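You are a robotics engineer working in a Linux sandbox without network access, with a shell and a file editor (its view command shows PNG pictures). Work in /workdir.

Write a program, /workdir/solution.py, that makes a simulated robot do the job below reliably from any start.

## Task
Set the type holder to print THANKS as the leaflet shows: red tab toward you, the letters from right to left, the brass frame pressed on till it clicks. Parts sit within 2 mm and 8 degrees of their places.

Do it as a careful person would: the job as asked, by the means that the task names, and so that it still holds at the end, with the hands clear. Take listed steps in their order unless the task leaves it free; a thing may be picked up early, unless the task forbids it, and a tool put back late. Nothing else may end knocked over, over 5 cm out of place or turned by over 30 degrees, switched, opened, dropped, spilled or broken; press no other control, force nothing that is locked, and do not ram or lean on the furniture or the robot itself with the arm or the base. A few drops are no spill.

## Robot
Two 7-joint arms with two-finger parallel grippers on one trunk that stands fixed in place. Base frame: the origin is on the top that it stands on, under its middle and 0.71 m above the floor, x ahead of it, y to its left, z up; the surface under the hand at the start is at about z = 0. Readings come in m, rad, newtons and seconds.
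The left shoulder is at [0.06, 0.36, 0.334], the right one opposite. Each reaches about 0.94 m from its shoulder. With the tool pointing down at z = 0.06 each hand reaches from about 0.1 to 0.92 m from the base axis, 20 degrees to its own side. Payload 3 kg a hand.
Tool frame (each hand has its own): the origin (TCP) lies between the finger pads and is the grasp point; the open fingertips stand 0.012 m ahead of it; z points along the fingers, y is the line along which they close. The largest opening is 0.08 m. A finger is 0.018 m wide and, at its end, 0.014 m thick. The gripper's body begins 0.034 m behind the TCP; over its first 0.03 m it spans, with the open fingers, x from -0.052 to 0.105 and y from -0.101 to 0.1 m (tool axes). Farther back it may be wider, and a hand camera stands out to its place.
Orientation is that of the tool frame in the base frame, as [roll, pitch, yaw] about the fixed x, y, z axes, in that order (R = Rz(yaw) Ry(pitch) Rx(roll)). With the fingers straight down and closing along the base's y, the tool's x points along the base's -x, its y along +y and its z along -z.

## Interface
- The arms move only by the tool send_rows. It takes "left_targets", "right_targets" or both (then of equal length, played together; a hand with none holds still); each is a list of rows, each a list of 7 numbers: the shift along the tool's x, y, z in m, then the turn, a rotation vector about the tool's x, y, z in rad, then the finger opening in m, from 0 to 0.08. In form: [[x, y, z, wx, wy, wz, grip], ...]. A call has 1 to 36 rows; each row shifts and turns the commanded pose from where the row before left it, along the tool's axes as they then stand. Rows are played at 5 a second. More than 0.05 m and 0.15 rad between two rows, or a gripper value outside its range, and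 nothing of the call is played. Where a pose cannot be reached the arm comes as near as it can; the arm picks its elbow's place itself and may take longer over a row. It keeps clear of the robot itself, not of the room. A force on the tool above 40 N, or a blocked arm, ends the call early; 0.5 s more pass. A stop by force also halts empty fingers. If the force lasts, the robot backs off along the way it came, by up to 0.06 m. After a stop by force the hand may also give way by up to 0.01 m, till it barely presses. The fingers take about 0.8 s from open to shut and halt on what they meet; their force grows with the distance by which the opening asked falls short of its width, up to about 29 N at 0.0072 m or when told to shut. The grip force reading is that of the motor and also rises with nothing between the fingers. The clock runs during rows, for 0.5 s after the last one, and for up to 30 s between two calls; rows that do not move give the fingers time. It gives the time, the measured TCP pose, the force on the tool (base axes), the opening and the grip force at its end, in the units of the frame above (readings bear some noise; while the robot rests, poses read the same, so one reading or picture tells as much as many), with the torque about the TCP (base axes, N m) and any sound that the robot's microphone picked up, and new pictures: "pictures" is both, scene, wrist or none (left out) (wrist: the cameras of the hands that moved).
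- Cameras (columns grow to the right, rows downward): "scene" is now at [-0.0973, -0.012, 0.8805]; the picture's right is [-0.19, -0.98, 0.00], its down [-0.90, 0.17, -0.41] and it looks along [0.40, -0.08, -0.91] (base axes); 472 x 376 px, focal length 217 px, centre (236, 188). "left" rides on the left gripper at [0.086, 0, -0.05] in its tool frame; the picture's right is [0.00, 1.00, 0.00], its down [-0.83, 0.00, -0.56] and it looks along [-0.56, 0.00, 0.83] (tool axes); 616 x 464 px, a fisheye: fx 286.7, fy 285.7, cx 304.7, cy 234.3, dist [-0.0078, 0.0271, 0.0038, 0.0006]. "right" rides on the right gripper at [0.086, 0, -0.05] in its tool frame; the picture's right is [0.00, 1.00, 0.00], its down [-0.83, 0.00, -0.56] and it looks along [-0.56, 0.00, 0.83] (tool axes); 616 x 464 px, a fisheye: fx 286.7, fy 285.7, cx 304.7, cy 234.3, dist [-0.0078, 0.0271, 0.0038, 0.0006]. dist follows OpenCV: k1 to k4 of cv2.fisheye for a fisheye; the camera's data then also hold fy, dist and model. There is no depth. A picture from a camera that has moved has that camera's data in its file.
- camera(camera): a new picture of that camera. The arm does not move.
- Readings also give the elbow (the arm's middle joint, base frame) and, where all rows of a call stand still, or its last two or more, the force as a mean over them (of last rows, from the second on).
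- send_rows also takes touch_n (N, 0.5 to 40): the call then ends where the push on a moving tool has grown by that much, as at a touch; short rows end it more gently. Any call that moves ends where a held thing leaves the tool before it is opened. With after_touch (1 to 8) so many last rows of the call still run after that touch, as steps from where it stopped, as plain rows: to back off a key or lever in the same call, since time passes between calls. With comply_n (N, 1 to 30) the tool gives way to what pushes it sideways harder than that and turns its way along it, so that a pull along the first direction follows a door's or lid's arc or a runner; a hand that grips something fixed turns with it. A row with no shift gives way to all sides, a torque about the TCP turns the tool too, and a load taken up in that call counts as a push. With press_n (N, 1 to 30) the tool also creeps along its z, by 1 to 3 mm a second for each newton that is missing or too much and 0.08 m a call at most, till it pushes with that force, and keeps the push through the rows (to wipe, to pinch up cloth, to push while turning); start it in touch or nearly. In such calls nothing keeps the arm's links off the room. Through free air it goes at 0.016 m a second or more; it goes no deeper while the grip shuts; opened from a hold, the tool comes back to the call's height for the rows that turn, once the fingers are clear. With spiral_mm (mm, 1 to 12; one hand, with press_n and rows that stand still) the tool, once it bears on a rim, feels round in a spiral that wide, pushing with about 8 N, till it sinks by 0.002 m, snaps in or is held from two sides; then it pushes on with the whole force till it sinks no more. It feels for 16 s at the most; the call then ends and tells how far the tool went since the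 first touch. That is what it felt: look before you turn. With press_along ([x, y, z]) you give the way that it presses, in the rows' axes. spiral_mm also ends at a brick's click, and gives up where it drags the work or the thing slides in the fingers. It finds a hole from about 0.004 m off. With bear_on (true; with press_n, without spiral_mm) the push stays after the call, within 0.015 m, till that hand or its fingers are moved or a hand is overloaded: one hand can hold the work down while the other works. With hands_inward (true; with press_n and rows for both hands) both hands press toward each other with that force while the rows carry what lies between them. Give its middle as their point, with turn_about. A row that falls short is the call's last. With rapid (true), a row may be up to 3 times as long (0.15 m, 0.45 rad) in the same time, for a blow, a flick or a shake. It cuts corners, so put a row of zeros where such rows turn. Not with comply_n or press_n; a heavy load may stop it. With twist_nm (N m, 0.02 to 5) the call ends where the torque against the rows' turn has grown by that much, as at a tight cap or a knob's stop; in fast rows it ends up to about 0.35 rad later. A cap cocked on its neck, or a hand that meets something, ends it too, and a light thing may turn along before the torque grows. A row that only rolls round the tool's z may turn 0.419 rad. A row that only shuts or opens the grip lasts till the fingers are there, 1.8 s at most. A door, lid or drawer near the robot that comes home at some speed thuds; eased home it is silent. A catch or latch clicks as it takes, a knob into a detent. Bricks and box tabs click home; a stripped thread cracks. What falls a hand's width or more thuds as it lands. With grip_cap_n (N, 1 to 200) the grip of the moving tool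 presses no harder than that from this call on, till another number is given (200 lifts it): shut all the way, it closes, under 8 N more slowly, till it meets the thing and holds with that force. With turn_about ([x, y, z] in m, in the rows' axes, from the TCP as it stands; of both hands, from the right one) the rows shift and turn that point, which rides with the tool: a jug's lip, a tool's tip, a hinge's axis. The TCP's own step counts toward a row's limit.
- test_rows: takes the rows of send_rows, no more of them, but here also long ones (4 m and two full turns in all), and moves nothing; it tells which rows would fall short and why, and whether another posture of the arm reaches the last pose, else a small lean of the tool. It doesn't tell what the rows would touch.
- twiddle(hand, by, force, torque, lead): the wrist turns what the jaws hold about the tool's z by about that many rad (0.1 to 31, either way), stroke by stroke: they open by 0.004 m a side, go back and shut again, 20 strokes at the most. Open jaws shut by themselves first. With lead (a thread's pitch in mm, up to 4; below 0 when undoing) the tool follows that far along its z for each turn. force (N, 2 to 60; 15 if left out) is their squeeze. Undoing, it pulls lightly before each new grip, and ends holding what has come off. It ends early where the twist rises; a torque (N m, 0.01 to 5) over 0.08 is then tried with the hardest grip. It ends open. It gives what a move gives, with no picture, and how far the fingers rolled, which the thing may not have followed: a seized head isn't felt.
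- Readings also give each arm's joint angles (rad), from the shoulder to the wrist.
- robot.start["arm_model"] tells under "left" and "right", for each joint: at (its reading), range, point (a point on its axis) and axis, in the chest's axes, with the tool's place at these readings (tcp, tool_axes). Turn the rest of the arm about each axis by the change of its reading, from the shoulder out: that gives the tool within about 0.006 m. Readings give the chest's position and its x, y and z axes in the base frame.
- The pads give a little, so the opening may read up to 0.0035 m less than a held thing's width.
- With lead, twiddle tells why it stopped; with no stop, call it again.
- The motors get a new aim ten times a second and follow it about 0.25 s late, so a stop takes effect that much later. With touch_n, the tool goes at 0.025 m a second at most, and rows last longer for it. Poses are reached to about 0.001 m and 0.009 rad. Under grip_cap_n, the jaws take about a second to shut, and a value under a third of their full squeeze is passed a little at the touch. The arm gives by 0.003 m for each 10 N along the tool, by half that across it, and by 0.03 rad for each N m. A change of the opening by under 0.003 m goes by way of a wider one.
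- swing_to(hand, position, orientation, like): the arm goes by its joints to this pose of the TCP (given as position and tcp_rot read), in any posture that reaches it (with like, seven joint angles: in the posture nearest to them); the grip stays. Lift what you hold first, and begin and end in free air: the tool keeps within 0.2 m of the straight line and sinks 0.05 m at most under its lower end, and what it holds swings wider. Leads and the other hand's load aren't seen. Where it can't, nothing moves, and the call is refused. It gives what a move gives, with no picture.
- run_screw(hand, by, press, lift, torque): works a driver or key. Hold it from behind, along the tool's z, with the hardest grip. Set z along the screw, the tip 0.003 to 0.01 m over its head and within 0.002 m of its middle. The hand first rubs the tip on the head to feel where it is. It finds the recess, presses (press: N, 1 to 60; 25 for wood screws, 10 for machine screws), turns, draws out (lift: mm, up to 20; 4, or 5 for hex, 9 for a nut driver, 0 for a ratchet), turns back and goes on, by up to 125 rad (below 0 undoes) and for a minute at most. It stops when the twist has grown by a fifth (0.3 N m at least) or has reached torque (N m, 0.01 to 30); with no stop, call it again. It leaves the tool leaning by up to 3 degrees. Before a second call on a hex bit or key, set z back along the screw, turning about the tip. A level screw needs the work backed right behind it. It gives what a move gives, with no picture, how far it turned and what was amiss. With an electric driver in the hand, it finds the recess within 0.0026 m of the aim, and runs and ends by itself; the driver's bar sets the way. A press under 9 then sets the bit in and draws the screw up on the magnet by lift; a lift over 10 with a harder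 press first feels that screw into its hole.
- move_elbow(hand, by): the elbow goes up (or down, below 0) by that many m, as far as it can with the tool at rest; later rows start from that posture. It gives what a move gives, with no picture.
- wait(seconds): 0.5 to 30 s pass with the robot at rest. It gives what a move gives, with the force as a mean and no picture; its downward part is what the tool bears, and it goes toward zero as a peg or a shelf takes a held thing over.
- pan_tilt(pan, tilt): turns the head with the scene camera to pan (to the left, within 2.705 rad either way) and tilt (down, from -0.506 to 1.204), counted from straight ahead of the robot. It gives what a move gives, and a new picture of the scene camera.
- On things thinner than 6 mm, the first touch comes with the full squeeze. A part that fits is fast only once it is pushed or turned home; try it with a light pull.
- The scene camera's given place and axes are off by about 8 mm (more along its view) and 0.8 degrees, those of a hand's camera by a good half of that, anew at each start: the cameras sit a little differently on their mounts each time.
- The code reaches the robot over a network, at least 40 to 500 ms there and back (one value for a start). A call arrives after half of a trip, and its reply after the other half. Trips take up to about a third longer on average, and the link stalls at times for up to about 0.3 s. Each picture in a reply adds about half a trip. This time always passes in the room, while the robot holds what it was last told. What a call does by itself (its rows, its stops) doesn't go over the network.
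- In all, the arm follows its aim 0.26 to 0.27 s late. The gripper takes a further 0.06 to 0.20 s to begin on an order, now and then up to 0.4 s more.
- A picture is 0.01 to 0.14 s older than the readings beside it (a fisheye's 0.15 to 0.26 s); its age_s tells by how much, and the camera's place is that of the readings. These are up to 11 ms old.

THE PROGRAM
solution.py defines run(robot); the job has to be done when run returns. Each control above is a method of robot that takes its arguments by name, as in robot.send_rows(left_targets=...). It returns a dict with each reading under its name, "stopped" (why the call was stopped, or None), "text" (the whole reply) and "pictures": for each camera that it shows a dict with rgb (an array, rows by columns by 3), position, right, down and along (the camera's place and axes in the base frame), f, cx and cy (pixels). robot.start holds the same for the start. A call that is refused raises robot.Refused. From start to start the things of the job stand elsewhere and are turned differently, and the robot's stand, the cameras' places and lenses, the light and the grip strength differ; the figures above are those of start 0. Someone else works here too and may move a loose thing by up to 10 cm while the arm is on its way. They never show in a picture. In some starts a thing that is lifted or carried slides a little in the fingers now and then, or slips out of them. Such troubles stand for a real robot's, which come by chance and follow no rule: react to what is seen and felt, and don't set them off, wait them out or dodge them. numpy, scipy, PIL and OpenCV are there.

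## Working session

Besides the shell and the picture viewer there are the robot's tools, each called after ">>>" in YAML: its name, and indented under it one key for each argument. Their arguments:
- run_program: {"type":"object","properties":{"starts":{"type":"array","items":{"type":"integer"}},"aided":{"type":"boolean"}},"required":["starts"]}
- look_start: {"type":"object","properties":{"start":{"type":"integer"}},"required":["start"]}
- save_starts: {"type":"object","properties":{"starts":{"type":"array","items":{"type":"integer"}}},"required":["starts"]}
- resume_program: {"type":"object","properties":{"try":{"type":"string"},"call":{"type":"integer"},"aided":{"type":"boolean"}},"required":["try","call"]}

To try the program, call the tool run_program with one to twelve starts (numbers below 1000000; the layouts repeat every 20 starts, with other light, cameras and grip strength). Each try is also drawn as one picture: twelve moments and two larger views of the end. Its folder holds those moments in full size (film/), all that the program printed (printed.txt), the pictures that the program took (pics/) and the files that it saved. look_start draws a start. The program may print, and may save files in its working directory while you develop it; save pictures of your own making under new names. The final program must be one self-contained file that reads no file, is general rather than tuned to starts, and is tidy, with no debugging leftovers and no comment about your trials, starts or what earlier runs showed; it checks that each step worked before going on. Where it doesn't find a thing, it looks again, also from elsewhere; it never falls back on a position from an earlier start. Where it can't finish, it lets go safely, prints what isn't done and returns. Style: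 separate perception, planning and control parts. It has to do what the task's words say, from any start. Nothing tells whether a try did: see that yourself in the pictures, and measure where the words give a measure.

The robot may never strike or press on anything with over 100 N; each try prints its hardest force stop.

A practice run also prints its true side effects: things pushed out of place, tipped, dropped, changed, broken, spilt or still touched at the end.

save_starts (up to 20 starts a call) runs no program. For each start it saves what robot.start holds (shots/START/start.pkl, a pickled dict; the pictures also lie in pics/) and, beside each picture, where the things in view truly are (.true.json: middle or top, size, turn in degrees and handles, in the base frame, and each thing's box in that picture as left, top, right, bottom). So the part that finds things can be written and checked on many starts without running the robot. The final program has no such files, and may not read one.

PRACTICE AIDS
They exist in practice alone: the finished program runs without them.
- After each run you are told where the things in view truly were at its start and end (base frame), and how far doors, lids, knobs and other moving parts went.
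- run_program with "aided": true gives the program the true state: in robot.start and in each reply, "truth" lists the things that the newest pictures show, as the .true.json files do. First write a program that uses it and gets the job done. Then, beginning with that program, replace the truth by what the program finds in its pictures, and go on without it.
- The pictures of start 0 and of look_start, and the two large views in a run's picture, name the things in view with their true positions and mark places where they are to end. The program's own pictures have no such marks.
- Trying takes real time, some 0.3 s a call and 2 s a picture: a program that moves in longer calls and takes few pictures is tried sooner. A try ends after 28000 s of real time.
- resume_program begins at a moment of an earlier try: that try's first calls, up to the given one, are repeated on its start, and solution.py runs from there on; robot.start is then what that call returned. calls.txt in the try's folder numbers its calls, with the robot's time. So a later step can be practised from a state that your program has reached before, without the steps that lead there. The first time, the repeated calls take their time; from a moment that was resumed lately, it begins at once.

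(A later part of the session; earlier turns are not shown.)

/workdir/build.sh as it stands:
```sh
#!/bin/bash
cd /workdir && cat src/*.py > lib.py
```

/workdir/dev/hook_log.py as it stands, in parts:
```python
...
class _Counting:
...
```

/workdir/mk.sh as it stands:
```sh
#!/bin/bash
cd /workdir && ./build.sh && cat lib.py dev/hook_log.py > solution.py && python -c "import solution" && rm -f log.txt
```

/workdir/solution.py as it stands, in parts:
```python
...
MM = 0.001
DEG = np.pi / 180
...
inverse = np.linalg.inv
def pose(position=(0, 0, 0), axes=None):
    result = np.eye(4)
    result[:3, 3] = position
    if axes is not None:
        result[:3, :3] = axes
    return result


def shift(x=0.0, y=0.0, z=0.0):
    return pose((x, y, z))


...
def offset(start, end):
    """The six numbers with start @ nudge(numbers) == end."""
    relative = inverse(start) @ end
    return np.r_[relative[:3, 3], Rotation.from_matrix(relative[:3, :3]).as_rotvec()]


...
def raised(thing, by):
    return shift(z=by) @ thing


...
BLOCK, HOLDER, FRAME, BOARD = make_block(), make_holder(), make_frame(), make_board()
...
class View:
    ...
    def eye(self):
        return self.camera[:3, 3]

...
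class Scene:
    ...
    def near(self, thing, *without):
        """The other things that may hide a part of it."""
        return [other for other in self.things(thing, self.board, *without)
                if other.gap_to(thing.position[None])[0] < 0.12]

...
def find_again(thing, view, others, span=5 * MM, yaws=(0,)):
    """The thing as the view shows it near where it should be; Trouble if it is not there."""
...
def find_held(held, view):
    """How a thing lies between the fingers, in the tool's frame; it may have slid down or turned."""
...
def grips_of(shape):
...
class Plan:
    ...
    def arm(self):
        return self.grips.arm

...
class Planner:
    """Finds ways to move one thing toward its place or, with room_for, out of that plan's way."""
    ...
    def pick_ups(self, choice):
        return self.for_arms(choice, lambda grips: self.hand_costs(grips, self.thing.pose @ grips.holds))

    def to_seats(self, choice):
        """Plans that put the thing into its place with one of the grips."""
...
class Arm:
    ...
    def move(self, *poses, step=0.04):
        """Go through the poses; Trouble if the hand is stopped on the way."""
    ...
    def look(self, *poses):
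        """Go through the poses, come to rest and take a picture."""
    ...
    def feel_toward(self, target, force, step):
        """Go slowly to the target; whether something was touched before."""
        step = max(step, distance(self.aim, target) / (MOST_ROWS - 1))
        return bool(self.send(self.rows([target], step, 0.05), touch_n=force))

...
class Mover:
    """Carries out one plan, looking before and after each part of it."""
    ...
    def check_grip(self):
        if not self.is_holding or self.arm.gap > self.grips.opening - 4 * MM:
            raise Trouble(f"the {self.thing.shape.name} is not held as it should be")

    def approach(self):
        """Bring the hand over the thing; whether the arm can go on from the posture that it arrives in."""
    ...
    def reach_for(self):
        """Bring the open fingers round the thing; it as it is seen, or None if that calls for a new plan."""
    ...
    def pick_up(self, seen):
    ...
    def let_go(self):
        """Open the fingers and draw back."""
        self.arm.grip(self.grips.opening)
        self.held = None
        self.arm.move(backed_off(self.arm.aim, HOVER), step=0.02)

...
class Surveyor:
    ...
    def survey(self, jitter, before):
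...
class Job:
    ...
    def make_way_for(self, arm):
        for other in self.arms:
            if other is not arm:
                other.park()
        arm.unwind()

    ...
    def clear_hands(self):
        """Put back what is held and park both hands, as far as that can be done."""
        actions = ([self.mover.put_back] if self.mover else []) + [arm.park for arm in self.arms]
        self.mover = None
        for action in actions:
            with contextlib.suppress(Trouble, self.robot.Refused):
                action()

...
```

>>> resume_program:
  try: "045_start116"
  call: 396
  aided: true

```text
start 116: the program ran to its end; ended at 768 s after 6 calls; force stops 0; side effects: none; picture: runs/047_start116/film.png
truly, at the start (base frame, m): type holder middle [0.232, -0.055, 0.023], turned -87.0 degrees; letter t block middle [0.312, -0.177, 0.026], turned 11.0 degrees; letter h block middle [0.409, -0.209, 0.01], turned 122.0 degrees; letter a block middle [0.373, 0.144, 0.01], turned 31.0 degrees; letter n block middle [0.489, -0.146, 0.014], turned 0.0 degrees; letter k block middle [0.473, -0.105, 0.014], turned -105.0 degrees; letter s block middle [0.262, 0.056, 0.026], turned -7.0 degrees; brass frame middle [0.16, -0.058, 0.02], turned -87.0 degrees; stamp leaflet middle [0.595, 0.194, 0.133], turned -79.0 degrees; olive gel pen cap middle [0.4, 0.114, 0.004], turned 81.0 degrees; phone stand middle [0.402, -0.273, 0.037], turned -114.0 degrees; flask lid middle [0.717, -0.188, 0.147], turned -90.0 degrees; scribble pad middle [0.225, -0.335, 0.005], turned -94.0 degrees; frosted gel pen cap middle [0.319, 0.137, 0.004], turned -102.0 degrees; letter l block middle [0.381, -0.078, 0.026], turned -87.0 degrees; plain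 twin-tip pen cap middle [0.322, 0.212, 0.004], turned -142.0 degrees
truly, at the end (base frame, m): type holder middle [0.23, -0.049, 0.023], turned -88.0 degrees; letter t block middle [0.236, -0.107, 0.036], turned -88.0 degrees; letter h block middle [0.236, -0.084, 0.036], turned -88.0 degrees; letter a block middle [0.236, -0.06, 0.036], turned -88.0 degrees; letter n block middle [0.234, -0.037, 0.036], turned 92.0 degrees; letter k block middle [0.234, -0.014, 0.036], turned -88.0 degrees; letter s block middle [0.233, 0.01, 0.036], turned 92.0 degrees; brass frame middle [0.157, -0.056, 0.02], turned -83.0 degrees; stamp work board middle [0.272, -0.053, 0.006], turned -87.0 degrees; letter e block middle [0.315, -0.021, 0.026], turned -87.0 degrees; brush pen cap middle [0.221, 0.186, 0.005], turned -137.0 degrees; letter l block middle [0.381, -0.078, 0.026], turned -87.0 degrees; frosted gel pen cap middle [0.319, 0.137, 0.004], turned -102.0 degrees; thick marker cap middle [0.292, 0.163, 0.007], turned -125.0 degrees; short black twin marker cap middle [0.208, 0.232, 0.004], turned 90.0 degrees; short double marker cap middle [0.258, 0.216, 0.004], turned 123.0 degrees
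start 761.3 [[0.1527, -0.0245, 0.0282], 0.0535, 24.6, [0.1, -0.6, 1.0], [-0.01, 0.05, 0.01]] None None
    [0.157, -0.056, 0.02] -82.0 0
time_s: 761.3
left_position: [0.3393, 0.6051, 0.4181]
left_tcp_rot: [-3.14, 0.0, 3.138]
left_contact_force: [-0.4, -0.1, -0.5]
left_mean force: [0.16, 0.14, -0.23]
left_torque: [0.01, -0.03, 0.0]
left_finger_gap: 0.0799
left_finger_force: 0.1
left_joint angles: [0.089, -0.763, -0.62, 2.398, -0.417, 
look 762.4 [[0.1527, -0.0245, 0.0282], 0.0535, 24.9, [-0.5, -0.5, -0.1], [0.09, 0.02, -0.04]] None None
    [0.157, -0.056, 0.02] -82.0 0
lift 763.7 [[0.1521, -0.0259, 0.0439], 0.0448, 0.1, [-0.3, -0.3, -0.1], [0.03, 0.0, 0.02]] None None
    [0.157, -0.056, 0.02] -83.0 0
lift 764.7 [[0.152, -0.0258, 0.0442], 0.0448, 0.1, [-0.6, -0.5, -0.3], [0.02, 0.02, 0.02]] stopped in row 1 (right hand): the held thing left the tool; the commanded pose is now the measured one None
    [0.157, -0.056, 0.02] -83.0 0
lift 765.7 [[0.1523, -0.0255, 0.059], 0.0448, 0.1, [0.8, -0.5, 0.5], [0.02, -0.02, -0.01]] None None
    [0.157, -0.056, 0.02] -83.0 0
look 766.9 [[0.1523, -0.0254, 0.0589], 0.0448, 0.0, [0.2, -0.2, 0.4], [0.02, 0.05, -0.02]] None None
    [0.157, -0.056, 0.02] -83.0 0
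look 768.2 [[0.1523, -0.0254, 0.0589], 0.0448, 0.0, [-0.8, 0.3, 0.1], [-0.02, 0.02, 0.01]] None None
    [0.157, -0.056, 0.02] -83.0 0
```

```bash
cd /workdir; cat > dev/hook_lift.py <<'E'

# ---- practice only: repeated lifts of the frame with two grips ----
def run(robot):
    robot=_Counting(robot); job=Job(robot); sc=job.surveyor.survey(np.zeros(3),None); out=[]
    for k in range(16):
        pl=Planner(sc,job.arms,sc.frame); plans=pl.to_seats(pl.pick_ups(grips_of(FRAME)))
        want=[p for p in plans if (abs(p.hold[0,3])<1e-3)==(k%2==1) and abs(p.hold[2,2])>.999 and (abs(p.hold[0,3])>.025 or k%2)]
        if not want: out.append('-'); continue
        p=want[0]; job.make_way_for(p.arm); m=Mover(sc,pl.terrain,p); tag=f'{p.arm.side[0]}{abs(p.hold[0,3])*1e3:.0f}/{p.hold[2,3]*1e3:.0f}'
        try:
            m.approach(); seen=m.reach_for()
            if not seen: continue
            m.pick_up(seen); a=m.arm; F=a.reply[a.side+'_finger_force']
            a.move(a.aim@shift(0.02)); a.move(a.aim@shift(-0.02)); v=a.look(); m.check_grip(); h=find_held(m.held,v); d=offset(np.eye(4),h.pose@inverse(m.held.pose))
            a.move(raised(m.taken_at,6*MM),step=.02); a.feel_toward(raised(m.taken_at,-4*MM),2.5,MM); m.let_go()
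            out.append(f'{tag}:ok({d[2]*1e3:.1f},{d[4]/DEG:.0f})')
        except Trouble as t:
            out.append(f'{tag}:{str(t)[-22:]}')
            if m.held: m.let_go()
            else: m.arm.move(raised(m.arm.aim,.04))
        try: sc.frame=find_again(sc.frame,m.arm.look(),sc.near(sc.frame),12*MM,range(-18,19,6))
        except Trouble: job.clear_hands(); sc=job.surveyor.survey(np.zeros(3),sc)
    print(F,' '.join(out))
E
./mk.sh; cat dev/hook_lift.py >> solution.py
```

```text
(no output)
```

>>> run_program:
  starts: [116,115,100,119]
  aided: true

```text
start 116: the program ran to its end; ended at 302 s after 202 calls; force stops 0; side effects: none; picture: runs/048_start116/film.png
truly, at the start (base frame, m): type holder middle [0.232, -0.055, 0.023], turned -87.0 degrees; letter t block middle [0.312, -0.177, 0.026], turned 11.0 degrees; letter h block middle [0.409, -0.209, 0.01], turned 122.0 degrees; letter a block middle [0.373, 0.144, 0.01], turned 31.0 degrees; letter n block middle [0.489, -0.146, 0.014], turned 0.0 degrees; letter k block middle [0.473, -0.105, 0.014], turned -105.0 degrees; letter s block middle [0.262, 0.056, 0.026], turned -7.0 degrees; brass frame middle [0.16, -0.058, 0.02], turned -87.0 degrees; stamp leaflet middle [0.595, 0.194, 0.133], turned -79.0 degrees; olive gel pen cap middle [0.4, 0.114, 0.004], turned 81.0 degrees; phone stand middle [0.402, -0.273, 0.037], turned -114.0 degrees; flask lid middle [0.717, -0.188, 0.147], turned -90.0 degrees; scribble pad middle [0.225, -0.335, 0.005], turned -94.0 degrees; frosted gel pen cap middle [0.319, 0.137, 0.004], turned -102.0 degrees; letter l block middle [0.381, -0.078, 0.026], turned -87.0 degrees; plain twin-tip pen cap middle [0.322, 0.212,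 0.004], turned -142.0 degrees
truly, at the end (base frame, m): type holder middle [0.232, -0.055, 0.023], turned -87.0 degrees; letter t block middle [0.312, -0.177, 0.026], turned 11.0 degrees; letter h block middle [0.409, -0.209, 0.01], turned 122.0 degrees; letter a block middle [0.373, 0.144, 0.01], turned 31.0 degrees; letter n block middle [0.489, -0.146, 0.014], turned 0.0 degrees; letter k block middle [0.473, -0.105, 0.014], turned -105.0 degrees; letter s block middle [0.262, 0.056, 0.026], turned -7.0 degrees; brass frame middle [0.16, -0.052, 0.02], turned -87.0 degrees; stamp work board middle [0.272, -0.053, 0.006], turned -87.0 degrees; letter e block middle [0.316, -0.021, 0.026], turned -87.0 degrees; rollerball cap middle [0.254, 0.158, 0.005], turned 12.0 degrees; brush pen cap middle [0.221, 0.186, 0.005], turned -137.0 degrees; letter l block middle [0.381, -0.078, 0.026], turned -87.0 degrees; clipped twin-tip pen cap middle [0.263, 0.172, 0.005], turned -158.0 degrees; frosted gel pen cap middle [0.319, 0.137, 0.004], turned -102.0 degrees; thick marker cap middle [0.292, 0.163, 0.007], turned -125.0 degrees
25.3 l30/2:ok(-0.6,0) - l30/2:ok(-0.6,0) - r30/2:ok(-0.5,-0) - r30/2:ok(-0.6,-0) - r30/2:ok(-0.7,-0) - r30/2:ok(-0.3,-0) - r30/2:ok(-0.3,-0) - r30/2:ok(1.8,-5) -

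start 115: the program ran to its end; ended at 327 s after 194 calls; force stops 0; side effects: none; picture: runs/048_start115/film.png
truly, at the start (base frame, m): type holder middle [0.295, -0.09, 0.023], turned -90.0 degrees; letter t block middle [0.491, 0.071, 0.012], turned 177.0 degrees; letter h block middle [0.353, -0.105, 0.026], turned 166.0 degrees; letter a block middle [0.501, -0.078, 0.014], turned 42.0 degrees; letter n block middle [0.385, 0.059, 0.014], turned 28.0 degrees; letter k block middle [0.522, -0.152, 0.014], turned 78.0 degrees; letter s block middle [0.357, -0.209, 0.026], turned 153.0 degrees; brass frame middle [0.223, -0.09, 0.02], turned -90.0 degrees; stamp leaflet middle [0.653, 0.136, 0.133], turned -84.0 degrees; olive gel pen cap middle [0.45, 0.064, 0.004], turned 81.0 degrees; plain twin-tip pen cap middle [0.372, 0.162, 0.004], turned -142.0 degrees; frosted gel pen cap middle [0.369, 0.087, 0.004], turned -102.0 degrees; phone stand middle [0.452, -0.323, 0.037], turned -114.0 degrees; flask lid middle [0.767, -0.238, 0.147], turned -90.0 degrees; peach gel pen cap middle [0.357, 0.144, 0.005], turned -170.0 degrees; long black twin marker cap middle [0.362, 0.181, 0.004], turned -90.0 degrees
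truly, at the end (base frame, m): type holder middle [0.295, -0.09, 0.023], turned -90.0 degrees; letter t block middle [0.491, 0.071, 0.012], turned 177.0 degrees; letter h block middle [0.353, -0.105, 0.026], turned 166.0 degrees; letter a block middle [0.501, -0.078, 0.014], turned 42.0 degrees; letter n block middle [0.385, 0.059, 0.014], turned 28.0 degrees; letter k block middle [0.522, -0.152, 0.014], turned 78.0 degrees; letter s block middle [0.357, -0.209, 0.026], turned 153.0 degrees; brass frame middle [0.217, -0.091, 0.02], turned -91.0 degrees; stamp work board middle [0.335, -0.09, 0.006], turned -90.0 degrees; letter e block middle [0.38, -0.06, 0.026], turned -90.0 degrees; rollerball cap middle [0.304, 0.108, 0.005], turned 12.0 degrees; frosted gel pen cap middle [0.369, 0.087, 0.004], turned -102.0 degrees; thick marker cap middle [0.342, 0.112, 0.007], turned -125.0 degrees; letter l block middle [0.443, -0.12, 0.026], turned -90.0 degrees; peach gel pen cap middle [0.357, 0.144, 0.005], turned -170.0 degrees; olive gel pen cap middle [0.45, 0.064, 0.004], turned 81.0 degrees
40.8 l30/2:ok(0.3,0) - l30/2:ok(0.2,0) - l30/6:ok(0.2,0) - l30/2:ok(0.3,0) - l30/0:ok(0.2,0) - l30/0:ok(0.3,0) - l30/0:ok(0.1,0) - l30/0:ok(0.2,0) -

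start 100: the program crashed; ended at 102 s after 55 calls; force stops 0; side effects: none; picture: runs/048_start100/film.png
truly, at the start (base frame, m): type holder middle [0.23, -0.052, 0.023], turned -86.0 degrees; letter t block middle [0.467, 0.093, 0.014], turned 44.0 degrees; letter h block middle [0.222, -0.178, 0.026], turned -130.0 degrees; letter a block middle [0.457, -0.025, 0.014], turned -88.0 degrees; letter n block middle [0.468, -0.08, 0.014], turned -73.0 degrees; letter k block middle [0.298, 0.109, 0.01], turned 99.0 degrees; letter s block middle [0.46, -0.132, 0.014], turned 100.0 degrees; brass frame middle [0.159, -0.057, 0.02], turned -86.0 degrees; stamp leaflet middle [0.637, 0.089, 0.133], turned -90.0 degrees; wiping cloth middle [0.475, -0.62, 0.001], its own corners [[0.376, -0.512, 0.001], [0.365, -0.705, 0.003], [0.561, -0.719, 0.004], [0.573, -0.525, 0.003]], 100% lying open; frosted glass bowl middle [0.693, -0.37, 0.021], turned -90.0 degrees; phone stand middle [0.402, -0.273, 0.037], turned -114.0 degrees; flask lid middle [0.717, -0.188, 0.147], turned -90.0 degrees; olive gel pen cap middle [0.4, 0.114, 0.004], turned 81.0 degrees; letter l block middle [0.38, -0.072, 0.026], turned -86.0 degrees; letter e block middle [0.313, -0.017, 0.026], turned -86.0 degrees
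truly, at the end (base frame, m): type holder middle [0.23, -0.052, 0.023], turned -86.0 degrees; letter t block middle [0.467, 0.093, 0.014], turned 44.0 degrees; letter h block middle [0.222, -0.178, 0.026], turned -130.0 degrees; letter a block middle [0.457, -0.025, 0.014], turned -88.0 degrees; letter n block middle [0.468, -0.08, 0.014], turned -73.0 degrees; letter k block middle [0.298, 0.109, 0.01], turned 99.0 degrees; letter s block middle [0.46, -0.132, 0.014], turned 100.0 degrees; brass frame middle [0.159, -0.057, 0.02], turned -86.0 degrees; pen holder middle [0.427, 0.526, 0.051], turned -83.0 degrees; wooden pen tray middle [0.235, -0.6, 0.012], turned 0.0 degrees; grey rollerball pen middle [0.284, 0.515, 0.005], turned -92.0 degrees; wiping cloth middle [0.475, -0.62, 0.001], its own corners [[0.376, -0.512, 0.001], [0.365, -0.705, 0.003], [0.561, -0.719, 0.004], [0.573, -0.525, 0.003]], 100% lying open; aqua click pen middle [0.35, 0.456, 0.005], turned -104.0 degrees; thick black marker middle [0.282, 0.453, 0.008], turned -97.0 degrees; black brush pen middle [0.323, 0.434, 0.005], turned -98.0 degrees
truly, parts that move: pen button slides from 0 (shut) to 5 (open) mm: -0 at the start, -0 to -0 on the way, -0 at the end
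Traceback (most recent call last):
  File "solution.py", line 2499, in run
    print(F,' '.join(out))
          ^
UnboundLocalError: cannot access local variable 'F' where it is not associated with a value

start 119: the program ran to its end; ended at 473 s after 326 calls; force stops 0; side effects: none; picture: runs/048_start119/film.png
truly, at the start (base frame, m): type holder middle [0.287, 0.001, 0.023], turned -88.0 degrees; letter t block middle [0.273, -0.129, 0.026], turned 149.0 degrees; letter h block middle [0.518, -0.113, 0.014], turned 45.0 degrees; letter a block middle [0.402, -0.14, 0.014], turned -100.0 degrees; letter n block middle [0.27, 0.119, 0.026], turned -147.0 degrees; letter k block middle [0.522, 0.0, 0.014], turned -131.0 degrees; letter s block middle [0.408, 0.117, 0.026], turned -27.0 degrees; brass frame middle [0.216, -0.001, 0.02], turned -88.0 degrees; stamp leaflet middle [0.667, 0.132, 0.133], turned -92.0 degrees; phone stand middle [0.452, -0.223, 0.037], turned -114.0 degrees; flask lid middle [0.767, -0.138, 0.147], turned -90.0 degrees; letter l block middle [0.436, -0.025, 0.026], turned -88.0 degrees; olive gel pen cap middle [0.45, 0.164, 0.004], turned 81.0 degrees; long grey twin marker cap middle [0.363, 0.327, 0.012], turned -88.0 degrees; sketching pencil guard middle [0.373, 0.309, 0.004], turned -90.0 degrees; plain twin-tip pen cap middle [0.372, 0.262, 0.004], turned -142.0 degrees
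truly, at the end (base frame, m): type holder middle [0.287, 0.001, 0.023], turned -88.0 degrees; letter t block middle [0.273, -0.129, 0.026], turned 149.0 degrees; letter h block middle [0.518, -0.113, 0.014], turned 45.0 degrees; letter a block middle [0.402, -0.14, 0.014], turned -100.0 degrees; letter n block middle [0.27, 0.119, 0.026], turned -147.0 degrees; letter k block middle [0.522, 0.0, 0.014], turned -131.0 degrees; letter s block middle [0.408, 0.117, 0.026], turned -27.0 degrees; brass frame middle [0.211, 0.001, 0.02], turned -89.0 degrees; stamp work board middle [0.327, 0.002, 0.006], turned -88.0 degrees; letter e block middle [0.372, 0.033, 0.026], turned -88.0 degrees; letter l block middle [0.436, -0.025, 0.026], turned -88.0 degrees; rollerball cap middle [0.304, 0.208, 0.005], turned 12.0 degrees; brush pen cap middle [0.271, 0.236, 0.005], turned -138.0 degrees; frosted gel pen cap middle [0.369, 0.187, 0.004], turned -102.0 degrees; clipped twin-tip pen cap middle [0.313, 0.222, 0.005], turned -158.0 degrees; thick marker cap middle [0.342, 0.212, 0.007], turned -125.0 degrees
truly, parts that move: pen button slides from 0 (shut) to 5 (open) mm: -0 at the start, -0 to -0 on the way, -0 at the end; right table drawer slides from 0 (shut) to 280 (open) mm: 0 at the start, 0 to 0 on the way, 0 at the end
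19.6 r30/2:ok(-0.4,-0) r0/6:ok(-0.4,0) r30/2:ok(-0.6,-0) r0/6:ok(0.1,1) r30/2:ok(-0.5,-0) r0/6:ok(-0.2,0) r30/2:ok(-0.3,-0) r0/6:ok(-0.4,0) r30/2:ok(-0.5,-0) r0/6:ok(-0.4,0) r30/2:ok(-0.3,-0) r0/6:ok(-0.3,0) r30/2:ok(-0.4,-0) r0/6:ok(-0.5,0) r30/2:ok(-0.4,-0) r0/0:ok(0.1,1)
```

```bash
cd /workdir; cp final_044.py solution.py; ./build.sh; cmp lib.py final_044.py && echo same; grep -n "HOOK\|def drags" -n src/*.py; ls runs | grep -E "^0(2[6-9]|3[0-3])" | tr '\n' ' '; ls data | head -80 | tr '\n' ' '
```

```text
same
src/j_planning.py:190:HOOK_OPENING, HOOK_SPOTS = 24 * MM, spots_at((-20, 0, 20), [0], (0, 2.5))
src/j_planning.py:400:    def drags(self):
src/j_planning.py:410:        for arm, flip, (along, _, shallower) in itertools.product(self.arms, (0, np.pi), HOOK_SPOTS):
src/j_planning.py:411:            hand = shift(along, HOOK_OPENING / 2) @ turn(z=flip) @ FINGERS_DOWN
src/j_planning.py:417:            grips = Grips(HOOK_OPENING, HOOK_OPENING, hold[None], np.array([cost]), arm)
026_start40 026_start41 026_start42 026_start43 026_start44 026_start45 026_start49 026_start51 026_start52 026_start53 026_start56 026_start59 027_start59 028_start59 029_start59 030_start59 031_start59 032_start59 033_start59 0.pkl 1.pkl 10.pkl 11.pkl 12.pkl 13.pkl 14.pkl 15.pkl 16.pkl 17.pkl 18.pkl 19.pkl 2.pkl 3.pkl 4.pkl 5.pkl 6.pkl 7.pkl 8.pkl 9.pkl blk0.pkl blk1.pkl blk10.pkl blk11.pkl blk12.pkl blk13.pkl blk14.pkl blk15.pkl blk16.pkl blk17.pkl blk18.pkl blk19.pkl blk2.pkl blk3.pkl blk4.pkl blk5.pkl blk6.pkl blk7.pkl blk8.pkl blk9.pkl cal0.pkl cal1.pkl cal10.pkl cal11.pkl cal12.pkl cal13.pkl cal14.pkl cal15.pkl cal16.pkl cal17.pkl cal18.pkl cal19.pkl cal2.pkl cal3.pkl cal4.pkl cal5.pkl cal6.pkl cal7.pkl cal8.pkl cal9.pkl ep_021_start24_sv.pkl ep_021_start26_sv.pkl ep_021_start27_sv.pkl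 ep_021_start28_sv.pkl ep_021_start30_sv.pkl ep_021_start34_sv.pkl ep_021_start35_sv.pkl ep_021_start38_sv.pkl ep_021_start39_sv.pkl ep_026_start40_sv.pkl ep_026_start41_sv.pkl ep_026_start42_sv.pkl ep_026_start43_sv.pkl ep_026_start44_sv.pkl ep_026_start45_sv.pkl ep_026_start49_sv.pkl ep_026_start51_sv.pkl ep_026_start52_sv.pkl ep_026_start53_sv.pkl ep_026_start56_sv.pkl 
```

```bash
cd /workdir; sed -n 186,192p src/j_planning.py; sed -n 398,425p src/j_planning.py
```

```text
STANDING = np.eye(4)
LYING = [turn(y=90 * DEG), turn(y=-90 * DEG), turn(x=103 * DEG), turn(x=-103 * DEG)]
# How far a standing block may lean about its x and its y axis and still fall back.
TIPPING = np.array([37, 29]) * DEG
HOOK_OPENING, HOOK_SPOTS = 24 * MM, spots_at((-20, 0, 20), [0], (0, 2.5))
SAFE_COST, HOPELESS_COST, DETOUR_GAIN = 2.4, 8.0, 0.5

        return ranked(plans)

    def drags(self):
        """Plans that hook a finger into a leaning frame's window and pull downhill till it lies flat."""
        frame = self.thing.pose @ turn(z=np.pi * (self.thing.pose[2, 1] > 0))
        slope = np.arctan2(-frame[2, 1], frame[2, 2])
        if not 10 * DEG < slope < 65 * DEG:
            return []
        flat = pose([*frame[:2, 3], USUAL_HEIGHT[FRAME]]) @ turn(z=yaw_of(frame))
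        rests = np.array([flat @ shift(y=pull * MM) for pull in range(25, 75, 5)])
        rests, costs = self.unblocked(rests[over_board(self.scene.board, rests[:, :3, 3], 10 * MM)])
        later, askew, plans = self.later_costs(STANDING, rests), min(slope, 30 * DEG), []
        for arm, flip, (along, _, shallower) in itertools.product(self.arms, (0, np.pi), HOOK_SPOTS):
            hand = shift(along, HOOK_OPENING / 2) @ turn(z=flip) @ FINGERS_DOWN
            height = 7 * MM - WINDOW_HALF * np.sin(askew) + shallower
            take = frame @ turn(x=askew) @ shift(0, 7 * MM, height) @ hand
            leaves = rests @ shift(0, WINDOW_HALF, 6 * MM) @ hand
            hold = inverse(self.thing.pose) @ take
            cost = abs(along) / (40 * MM) + shallower / (4 * MM)
            grips = Grips(HOOK_OPENING, HOOK_OPENING, hold[None], np.array([cost]), arm)
            totals = costs + grips.costs + self.hand_costs(grips, take[None]) + self.hand_costs(grips, leaves)
            goals = leaves @ inverse(hold)
            plans += [Plan(totals[i], self.thing, grips, hold, goals[i], rests[i], later[i], 1, is_drag=True)
                      for i in np.flatnonzero(totals < np.inf)]
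        return ranked(plans)

    def stages(self):
        """Plans into the seat, then those that stand the thing up, then those that lay it in the open."""
```

```bash
cd /workdir; ls; diff final_044.py lib.py && echo same_lib; diff final_044.py solution.py && echo same_solution; wc -l src/*.py; cat build.sh mk.sh mkstress.sh lg.sh
```

```text
build.sh
data
dev
final_044.py
last.sh
lg.sh
lib.py
mk.sh
mkdrop.sh
mkstress.sh
mont.py
pics
runs
shots
solution.py
src
src_bak_027
src_bak_043
start0
tab.py
v
same_lib
same_solution
   130 src/a_geometry.py
   194 src/b_models.py
   177 src/c_views.py
   125 src/d_fitting.py
   178 src/e_search.py
    48 src/f_stereo.py
   111 src/g_blocks.py
   229 src/h_scene.py
    46 src/hh_tracking.py
    85 src/i_reach.py
   465 src/j_planning.py
   146 src/k_control.py
   207 src/l_handling.py
    72 src/m_survey.py
   153 src/n_job.py
  2366 total
#!/bin/bash
cd /workdir && cat src/*.py > lib.py
#!/bin/bash
cd /workdir && ./build.sh && cat lib.py dev/hook_log.py > solution.py && python -c "import solution" && rm -f log.txt
#!/bin/bash
cd /workdir && ./mk.sh && (echo; echo "STRESS=$1"; cat dev/hook_stress.py) >> solution.py && python -c "import solution" && rm -f log.txt
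#!/bin/bash
# compact log view
sed 's/the force on the tool changed by as much as was asked.*F/TOUCH F/; s/stopped in row/row/; s/; the comm[a-z ]*//; s/tool went since the first touch/went/; s/it sank and bears again, or is held from two sides/sank/; s/send_rows //; s/np.float64//; s/-0\.0\([],]\)/0\1/g; s/ 0\.0\([],]\)/ 0\1/g; s/\[0\.0,/[0,/g; s/, /,/g' /workdir/runs/$1/log.txt | grep -v swing_to | cut -c1-${2:-200}
```

```bash
cd /workdir; cat src/j_planning.py
```

```text
# =============================================================================
# Planning: room for the hand
# =============================================================================
@dataclass
class Part:
    """Points on a moving part, how far its skin may lie from them, and the room it wants."""

    points: np.ndarray
    slack: float
    wanted: float

    def outermost(self):
        return self.points[ConvexHull(self.points).vertices]


def skin_of(solids, spacing):
    return np.vstack([surface_points(solid, spacing) for solid in solids])


@functools.cache
def hand_parts(width, opening):
    """The fingers over their whole stroke, the hand and the wrist."""
    both = np.concatenate([finger_solids(width), finger_solids(opening)], 1)
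    fingers = np.stack([both.min(1), both.max(1)], 1)
    tips = np.vstack([skin_of(fingers[::4], 3.3 * MM), skin_of(fingers, 7 * MM)])
    return [Part(tips, 0, 4 * MM), Part(skin_of(HAND_SOLIDS, 12 * MM), 5 * MM, 10 * MM),
            Part(skin_of(WRIST_SOLIDS, 40 * MM), 12 * MM, 20 * MM)]


class Terrain:
    """The scene as a height map, grown by several radii to tell how near things come."""

    RADII = np.array([0, 1.5, 3, 6, 12, 24]) * MM
    ASIDE = np.float32([0, 0.8, 2.3, 4.5, 9, 18]) * MM
    LEAST_ROOM = 0.38

    def __init__(self, scene, *without):
        self.grid = scene.grid
        skins = np.vstack([thing.skin for thing in scene.things(*without)])
        self.heights = np.maximum(scene.clutter, self.grid.highest(skins))
        self.layers = np.dstack([self.grid.grown(self.heights, radius) for radius in self.RADII])

    def room(self, tools, part, every=1):
        """For each pose, the part's distance from everything as a share of what it wants."""
        points = transform(tools, part.points[::every]).astype(np.float32)
        above = np.maximum(points[..., 2:] - self.grid.read(self.layers, points), 0)
        aside = np.maximum(self.ASIDE - np.float32(part.slack), 0)
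        return np.sqrt((above ** 2 + aside ** 2).reshape(len(tools), -1).min(1)) / part.wanted

    def risk(self, tools, parts):
        """For each pose, a cost for lack of room; infinite where the hand does not fit."""
        risks = np.zeros(len(tools))
        for every, part in itertools.product((23, 5, 1), parts):
            fitting = np.flatnonzero(risks < np.inf)
            for chunk in np.split(fitting, range(200, len(fitting), 200)) if len(fitting) else []:
                room = self.room(tools[chunk], part, every)
                lack = 2 * ramp(room, 1, 0) ** 2 * (every == 1)
                risks[chunk] += np.where(room < self.LEAST_ROOM, np.inf, lack)
        return risks

    def shows(self, point, eye):
        line = point + np.linspace(0.06, 1, 60)[:, None] * (eye - point)
        return (line[:, 2] > self.grid.read(self.heights, line)).all()

    def route(self, reach, start, end, opening, held=None):
        """Up, across and down to the end, no higher than is needed."""
        fingers, *others = hand_parts(opening, opening)
        parts = [Part(fingers.points[::3], 5 * MM, 15 * MM), *others]
        if held:
            parts.append(Part(transform(held.pose, skin_of(held.shape.solids, 7 * MM)), 9 * MM, 15 * MM))
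        for height in np.arange(min(start[2, 3], end[2, 3]), 0.4, 0.02):
            up, over = (raised(tool, max(height - tool[2, 3], 0)) for tool in (start, end))
            way = np.array(reach.stages(up, over, 12 * MM, 6 * DEG))
            if all(self.room(way, part).min() > 0.85 for part in parts):
                break
        return [up] * (distance(start, up) > MM) + [over] * (distance(over, end) > MM) + [end]


# =============================================================================
# Planning: grips
# =============================================================================
PAD_MIDDLE = 3.5 * MM
PAD = surface_points(box(16, 0, (-4, 11)), 2.5 * MM)
PAD_RIM = surface_points(box(21, 0, (-8, 13.5)), 1.5 * MM)
STEEPEST_HAND, STEEPEST_PINCH = 58 * DEG, 22 * DEG
GENTLE_SQUEEZE, FULL_SQUEEZE = 12, 200


@dataclass
class Grips:
    """Tool poses in a thing's own frame that share a closing axis and an opening, and their costs."""

    width: float
    opening: float
    holds: np.ndarray
    costs: np.ndarray
    arm: "Arm" = None
    force: float = FULL_SQUEEZE

    @property
    def parts(self):
        return hand_parts(self.width, self.opening)

    def costing(self, more):
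        """With these costs added, and without the grips that they rule out."""
        costs = self.costs + more
        return replace(self, holds=self.holds[costs < np.inf], costs=costs[costs < np.inf])


def covered(solids, axis, points):
    """For each point and box, whether the box lies behind the point along the axis."""
    inside = (points[..., None, :] >= solids[:, 0]) & (points[..., None, :] <= solids[:, 1])
    return np.delete(inside, axis, -1).all(-1)


def pinches(solids, axis, angles, spots):
    """Grips across an axis, with the pads' middle at each spot and turned by each angle."""
    closing = [turn(z=np.pi / 2), np.eye(4), turn(x=np.pi / 2)][axis]
    turns = [closing @ turn(y=angle * DEG) @ turn(z=flip) @ FINGERS_DOWN @ shift(z=-PAD_MIDDLE)
             for angle in angles for flip in (0, np.pi)]
    holds = np.array([pose(spot) @ turned for spot in spots for turned in turns])
    sizes = (solids[:, 1] - solids[:, 0])[:, axis]
    widths = (covered(solids, axis, transform(holds, PAD_RIM)).any(1) * sizes).max(1)
    touching = covered(solids, axis, transform(holds, PAD)) & (sizes == widths[:, None])[:, None]
    contact = touching.any(2).mean(1)
    costs = np.where(contact > 0.28, 1.2 * (1 - contact), np.inf)
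    return [Grips(width, width + 2 * play, holds, costs).costing(np.where(widths == width, extra, np.inf))
            for width in np.unique(sizes) for play, extra in ((6 * MM, 0), (2.5 * MM, 0.6))]


def spots_at(x, y, z):
    return np.array(list(itertools.product(x, y, z))) * MM


@functools.cache
def grips_of(shape):
    if shape is BLOCK:
        across, along, angles = (-6, -3, 0, 3, 6), np.arange(-9.5, 15, 3), range(0, 360, 5)
        wood, whole = shape.solids[:2], np.array([box(13, 15, (-12, 16))])
        upright = [pinches(wood, 0, angles, spots_at([0], across, along)),
                   pinches(wood, 1, angles, spots_at(across, [0], along))]
        lengthwise = pinches(whole, 2, angles[::3], spots_at(across, across, [2]))
        groups = sum(upright, []) + [grips.costing(1) for grips in lengthwise]
    else:
        angles, along = range(-20, 21, 5), range(-30, 31, 10)
        groups = [grips.costing(cost) for depth, cost in ((2, 1.0), (0.5, 0.4), (-1.5, 0), (-3.5, 0))
                  for grips in pinches(shape.solids[:1], 1, angles, spots_at(along, [0], [depth]))]
    return [grips.costing(np.abs(grips.holds[:, 0, 3]) / (40 * MM)) for grips in groups if len(grips.holds)]


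def rolled(grips, angle):
    """The grips with one finger lower than the other."""
    roll = shift(z=PAD_MIDDLE) @ turn(x=angle * DEG) @ shift(z=-PAD_MIDDLE)
    return replace(grips, opening=grips.width + 15 * MM, holds=grips.holds @ roll)


def twisted(grips, angle, block):
    """The grips turned about the vertical, so that they meet the block's corners."""
    holds = turn(*angle * DEG * block.pose[2, :3]) @ grips.holds
    span = 2 * np.abs((BLOCK.corners - holds[0, :3, 3]) @ holds[0, :3, 1]).max()
    turned = replace(grips, width=BLOCK_WIDTH, opening=round(span + 7 * MM, 3), holds=holds)
    return turned.costing((angle / 45) ** 2)


def askew_grips(thing):
    """Grips with the hand turned against the thing's faces: loose, but they fit in tight places."""
    roomy = [grips.costing(2) for grips in grips_of(thing.shape) if grips.opening - grips.width > 10 * MM]
    if thing.shape is not BLOCK:
        return [rolled(grips, angle) for grips in roomy for angle in (-10, -6, 6, 10)]
    gentle = [replace(grips, force=GENTLE_SQUEEZE) for grips in roomy]
    return ([rolled(grips, angle) for grips in gentle for angle in (-20, -12, 12, 20)] +
            [twisted(grips, angle, thing) for grips in gentle for angle in (-35, -18, 18, 35)])


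def backed_off(tool, by):
    """The tool drawn back upward, keeping between the planes of its fingers."""
    across = tool[:3, 1]
    return pose(by * unit(UP - across * across[2])) @ tool


# =============================================================================
# Planning: moving a thing
# =============================================================================
TAB_TOWARD_ROBOT = turn(z=-np.pi / 2)
STANDING = np.eye(4)
LYING = [turn(y=90 * DEG), turn(y=-90 * DEG), turn(x=103 * DEG), turn(x=-103 * DEG)]
# How far a standing block may lean about its x and its y axis and still fall back.
TIPPING = np.array([37, 29]) * DEG
HOOK_OPENING, HOOK_SPOTS = 24 * MM, spots_at((-20, 0, 20), [0], (0, 2.5))
SAFE_COST, HOPELESS_COST, DETOUR_GAIN = 2.4, 8.0, 0.5


@dataclass
class Plan:
    """An arm grips the thing at hold and lets it go at goal; it then comes to rest.

    later is the cost of the next stage, stages_left the number of stages still to come.
    """

    cost: float
    thing: Thing
    grips: Grips
    hold: np.ndarray
    goal: np.ndarray
    rest: np.ndarray
    later: float = 0.0
    stages_left: int = 0
    is_drag: bool = False

    @property
    def arm(self):
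        return self.grips.arm

    @property
    def take(self):
        return self.thing.pose @ self.hold

    @property
    def leave(self):
        return self.goal @ self.hold

    @property
    def space(self):
        """Points in the room that the plan needs."""
        hand = np.vstack([part.points for part in self.grips.parts[:2]])
        resting = self.thing.at(self.rest)
        return np.vstack([transform(self.take, hand), transform(self.leave, hand), resting.skin])


def rank_of(cost, later):
    return cost + 0.4 * later


def ranked(plans):
    return sorted(plans, key=lambda plan: rank_of(plan.cost, plan.later))


def one_of_each_kind(items, kind_of):
    kinds = {}
    for item in items:
        kinds.setdefault(kind_of(item), item)
    return list(kinds.values())


def kind_of_grip(arm, hold, fineness):
    return arm.side, *np.round(fineness * hold[:3, :3]).ravel()


def over_board(board, points, margin):
    inside = np.abs(transform(inverse(board.pose), points)) < BOARD.solids[0, 1] - margin
    return inside[..., :2].all(-1)


def seats_for(scene, thing):
    """The poses in which a block or the frame is in its place; the next free pocket for an unread block."""
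    if thing.shape is FRAME:
        seat, half_turn = FRAME_SEAT, True
    else:
        seat = pocket(WORD.index(thing.letter or scene.missing_letters()[0]))
        half_turn = thing.letter in (None, *HALF_TURN_LETTERS)
    return [scene.holder.pose @ seat @ turn(z=angle) for angle in (0, np.pi)[:1 + half_turn]]


def holder_is_ready(scene):
    """The tab points toward the robot, and no pocket hangs over the board's edge."""
    holder = scene.holder
    pockets = transform(holder.pose, [pocket(index)[:3, 3] for index in range(len(WORD))])
    borne = holder.bottom < 3 * MM or over_board(scene.board, pockets, 6 * MM).all()
    turned = np.linalg.norm(offset(placed(TAB_TOWARD_ROBOT, holder.position), holder.pose)[3:])
    return borne and tilt_of(holder.pose) < 2 * DEG and turned < 15 * DEG


def bare_board_costs(grips, holds, thing):
    """For each hold, a cost for the hand's nearness to a bare board on which the thing rests."""
    tools = thing.pose @ holds
    tips, hand = (transform(tools, part.outermost)[..., 2].min(1) - thing.bottom for part in grips.parts[:2])
    lean, pinch = tilt_of(tools @ FINGERS_DOWN), np.abs(tools[:, 2, 1])
    fits = ((lean < STEEPEST_HAND) & (pinch < np.sin(STEEPEST_PINCH))
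            & (tips > 1.5 * MM) & (hand > 4 * MM - BOARD_HEIGHT))
    return np.where(fits, 2 * ramp(tips, 4 * MM, 0) ** 2 + ramp(hand, 10 * MM, -BOARD_HEIGHT), np.inf)


def releases(choice, thing, leans):
    """Ways to let the thing go on a bare board so that it falls into its pose, best first.

    Each holds the cost, the grips, the hold and the thing as it leans.
    """
    def kind_of(release):
        _, grips, hold, leaning = release
        return kind_of_grip(grips.arm, leaning.pose @ hold, 4)

    found = []
    for grips, lean in itertools.product(choice, leans):
        axis = grips.holds[0, :3, 1]
        tipping = TIPPING[np.abs(axis[:2]).argmax()]
        if abs(lean) < tipping - 7 * DEG:
            leaning = thing.at(thing.pose @ turn(*lean * axis))
            costs = grips.costs + 2 * (lean / tipping) ** 2
            ranks = costs + bare_board_costs(grips, grips.holds, leaning)
            found += [(ranks[index], costs[index], grips, grips.holds[index], leaning)
                      for index in np.flatnonzero(ranks < np.inf)]
    found = [release[1:] for release in sorted(found, key=lambda release: release[0])[:2000]]
    return one_of_each_kind(found, kind_of)


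class Planner:
    """Finds ways to move one thing toward its place or, with room_for, out of that plan's way."""

    def __init__(self, scene, arms, thing, ignored=(), room_for=None):
        self.scene, self.arms, self.thing = scene, arms, thing
        self.terrain = Terrain(scene, thing, *ignored)
        self.goes_aside = room_for is not None
        space = room_for.space if room_for else np.zeros((0, 3))
        self.reserved = scene.grid.grown(scene.grid.highest(space[space[:, 2] < 60 * MM]), 15 * MM) > 0
        self.known_places = {}

    def hand_costs(self, grips, tools, steepest=STEEPEST_HAND):
        """For each tool pose, a cost for the hand's lean, the arm's strain and the lack of room."""
        lean = tilt_of(tools @ FINGERS_DOWN) / steepest
        costs = np.where(lean <= 1, 0.3 * lean ** 2, np.inf) + grips.arm.reach.cost(tools)
        costs[costs < np.inf] += self.terrain.risk(tools[costs < np.inf], grips.parts)
        return costs

    def for_arms(self, choice, costs_of):
        """The grips for each of the arms, with more costs."""
        choice = [replace(grips, arm=arm) for grips in choice for arm in self.arms]
        choice = [grips.costing(costs_of(grips)) for grips in choice]
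        return [grips for grips in choice if len(grips.holds)]

    def pick_ups(self, choice):
        return self.for_arms(choice, lambda grips: self.hand_costs(grips, self.thing.pose @ grips.holds))

    def to_seats(self, choice):
        """Plans that put the thing into its place with one of the grips."""
        plans = []
        for seat, grips in itertools.product(seats_for(self.scene, self.thing), choice):
            grips = grips.costing(self.hand_costs(grips, seat @ grips.holds, 21 * DEG))
            plans += [Plan(cost, self.thing, grips, hold, seat, seat)
                      for cost, hold in zip(grips.costs, grips.holds)]
        return ranked(plans)

    def free_places(self, lie, yaws, step, margin):
        """Poses of the thing on free parts of the board, and their costs."""
        board = self.scene.board
        height = board.position[2] - self.thing.at(lie).bottom
        spots = transform(board.pose, Grid((0, 0), BOARD.solids[0, 1, :2], step).cells().reshape(-1, 3))
        places = np.array([pose([*spot[:2], height]) @ turn(z=yaw) @ lie for spot in spots for yaw in yaws])
        borne = over_board(board, transform(places, self.thing.shape.corners), margin).all(1)
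        return self.unblocked(places[borne])

    def unblocked(self, places):
        """The places that nothing else takes up, and a cost for being hemmed in."""
        grid, outline = self.scene.grid, transform(places, skin_of(self.thing.shape.solids, 10 * MM))
        blocked = grid.read(self.terrain.layers, outline).max(1) > BOARD_HEIGHT + 2 * MM
        free = ~blocked[:, 3] & ~grid.read(self.reserved, outline).any(1)
        return places[free], blocked[free] @ (0, 0, 0, 0, 0.8, 0.4)

    def places(self, lie):
        """Where the thing may come to rest in this lie, with the costs of that and of the next stage."""
        if self.thing.shape is HOLDER:
            places, costs = self.free_places(lie, [yaw_of(TAB_TOWARD_ROBOT)], 6 * MM, -6 * MM)
            way = np.linalg.norm(places[:, :2, 3] - self.thing.position[:2], axis=1)
            return places, costs + way / (30 * MM), 0 * costs
        if lie.tobytes() not in self.known_places:
            places, costs = self.free_places(lie, np.arange(0, 360, 15) * DEG, 15 * MM, 10 * MM)
            self.known_places[lie.tobytes()] = places, costs, self.later_costs(lie, places)
        return self.known_places[lie.tobytes()]

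    def later_costs(self, lie, places):
        """The cost of taking the thing from each of the places on to its next stage."""
        resting = self.thing.at(lie)
        choice = self.for_arms(grips_of(resting.shape),
                               lambda grips: bare_board_costs(grips, grips.holds, resting))
        plans = self.to_seats(choice) if lie is STANDING else self.onto_board(choice, STANDING)
        plans = [plan for plan in plans if plan.later < HOPELESS_COST]
        costs = np.full(len(places), HOPELESS_COST)
        for plan in one_of_each_kind(plans, lambda plan: kind_of_grip(plan.arm, plan.hold, 2))[:10]:
            known = plan.cost - bare_board_costs(plan.grips, plan.hold[None], resting)
            dearer = costs > known
            total = known + self.hand_costs(plan.grips, places[dearer] @ plan.hold)
            costs[dearer] = np.minimum(costs[dearer], total)
        return costs

    def onto_board(self, choice, lie, leaning=True):
        """Plans that set the thing down on the board with one of the grips."""
        leans = np.arange(-28, 29, 4) * DEG if leaning and self.thing.shape is BLOCK else [0]
        stages_left, plans = 1 if lie is STANDING else 2, []
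        for cost, grips, hold, thing in releases(choice, self.thing.at(lie), leans)[:16]:
            places, costs, later = self.places(lie)
            goals = places @ inverse(lie) @ thing.pose
            goals[:, 2, 3] = self.scene.board.position[2] - thing.bottom
            costs = cost + costs + grips.arm.reach.cost(goals @ hold)
            chosen = np.argsort(rank_of(costs, later))[:min(1000, np.isfinite(costs).sum())]
            costs[chosen] += self.terrain.risk(goals[chosen] @ hold, grips.parts)
            plans += [Plan(costs[i], self.thing, grips, hold, goals[i], places[i], later[i], stages_left)
                      for i in chosen if costs[i] < np.inf]
        return ranked(plans)

    def drags(self):
        """Plans that hook a finger into a leaning frame's window and pull downhill till it lies flat."""
        frame = self.thing.pose @ turn(z=np.pi * (self.thing.pose[2, 1] > 0))
        slope = np.arctan2(-frame[2, 1], frame[2, 2])
        if not 10 * DEG < slope < 65 * DEG:
            return []
        flat = pose([*frame[:2, 3], USUAL_HEIGHT[FRAME]]) @ turn(z=yaw_of(frame))
        rests = np.array([flat @ shift(y=pull * MM) for pull in range(25, 75, 5)])
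        rests, costs = self.unblocked(rests[over_board(self.scene.board, rests[:, :3, 3], 10 * MM)])
        later, askew, plans = self.later_costs(STANDING, rests), min(slope, 30 * DEG), []
        for arm, flip, (along, _, shallower) in itertools.product(self.arms, (0, np.pi), HOOK_SPOTS):
            hand = shift(along, HOOK_OPENING / 2) @ turn(z=flip) @ FINGERS_DOWN
            height = 7 * MM - WINDOW_HALF * np.sin(askew) + shallower
            take = frame @ turn(x=askew) @ shift(0, 7 * MM, height) @ hand
            leaves = rests @ shift(0, WINDOW_HALF, 6 * MM) @ hand
            hold = inverse(self.thing.pose) @ take
            cost = abs(along) / (40 * MM) + shallower / (4 * MM)
            grips = Grips(HOOK_OPENING, HOOK_OPENING, hold[None], np.array([cost]), arm)
            totals = costs + grips.costs + self.hand_costs(grips, take[None]) + self.hand_costs(grips, leaves)
            goals = leaves @ inverse(hold)
            plans += [Plan(totals[i], self.thing, grips, hold, goals[i], rests[i], later[i], 1, is_drag=True)
                      for i in np.flatnonzero(totals < np.inf)]
        return ranked(plans)

    def stages(self):
        """Plans into the seat, then those that stand the thing up, then those that lay it in the open."""
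        shape = self.thing.shape
        for askew in (False, True):
            choice = self.pick_ups(askew_grips(self.thing) if askew else grips_of(shape))
            if not (askew or self.goes_aside) and (shape is FRAME or self.thing.letter):
                yield self.to_seats(choice)
            for lies in ([STANDING], LYING)[:1 + (shape is BLOCK)]:
                plans = ranked(plan for lie in lies for plan in self.onto_board(choice, lie, not askew))
                yield [plan for plan in plans if self.goes_aside or plan.later < HOPELESS_COST]
            if shape is FRAME and not askew:
                yield self.drags()

    def plans(self, safe_cost=SAFE_COST):
        """The safe plans of the first stage that has any; else all of them, the least risky first."""
        risky = []
        for plans in self.stages():
            safe_cost = min([safe_cost] + [max(plan.cost, plan.later) - DETOUR_GAIN for plan in risky])
            safe = [plan for plan in plans
                    if plan.cost < safe_cost and (self.goes_aside or plan.later + 0.2 < safe_cost)]
            if safe:
                return safe
            risky += plans
        return sorted(risky, key=lambda plan: plan.cost + plan.later + 1.5 * plan.stages_left)


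def letter_views(scene, arms, block):
    """Arms and tool poses from which the camera faces the block's letter, best first."""
    face, normal = transform(block.pose, LETTER_LEVEL * UP), block.pose[:3, 2]
    terrain, found = Terrain(scene), []
    for arm in arms:
        tools = np.array([aimed_at(arm.lens.mount, face, yaw * DEG, pitch * DEG, 0.15)
                          for yaw in range(0, 360, 15) for pitch in (-30, -15, 0, 15)])
        eyes = (tools @ arm.lens.mount)[:, :3, 3]
        facing = unit(eyes - face) @ normal
        risks = terrain.risk(raised(tools, -15 * MM), hand_parts(FULL_OPENING, FULL_OPENING))
        costs = np.where(facing > 0.5, 3 * (1 - facing), np.inf) + arm.reach.cost(tools) + risks
        found += [(cost, arm, tool) for cost, tool, eye in zip(costs, tools, eyes)
                  if cost < np.inf and terrain.shows(face, eye)]
    return [view[1:] for view in sorted(found, key=lambda view: view[0])]
```

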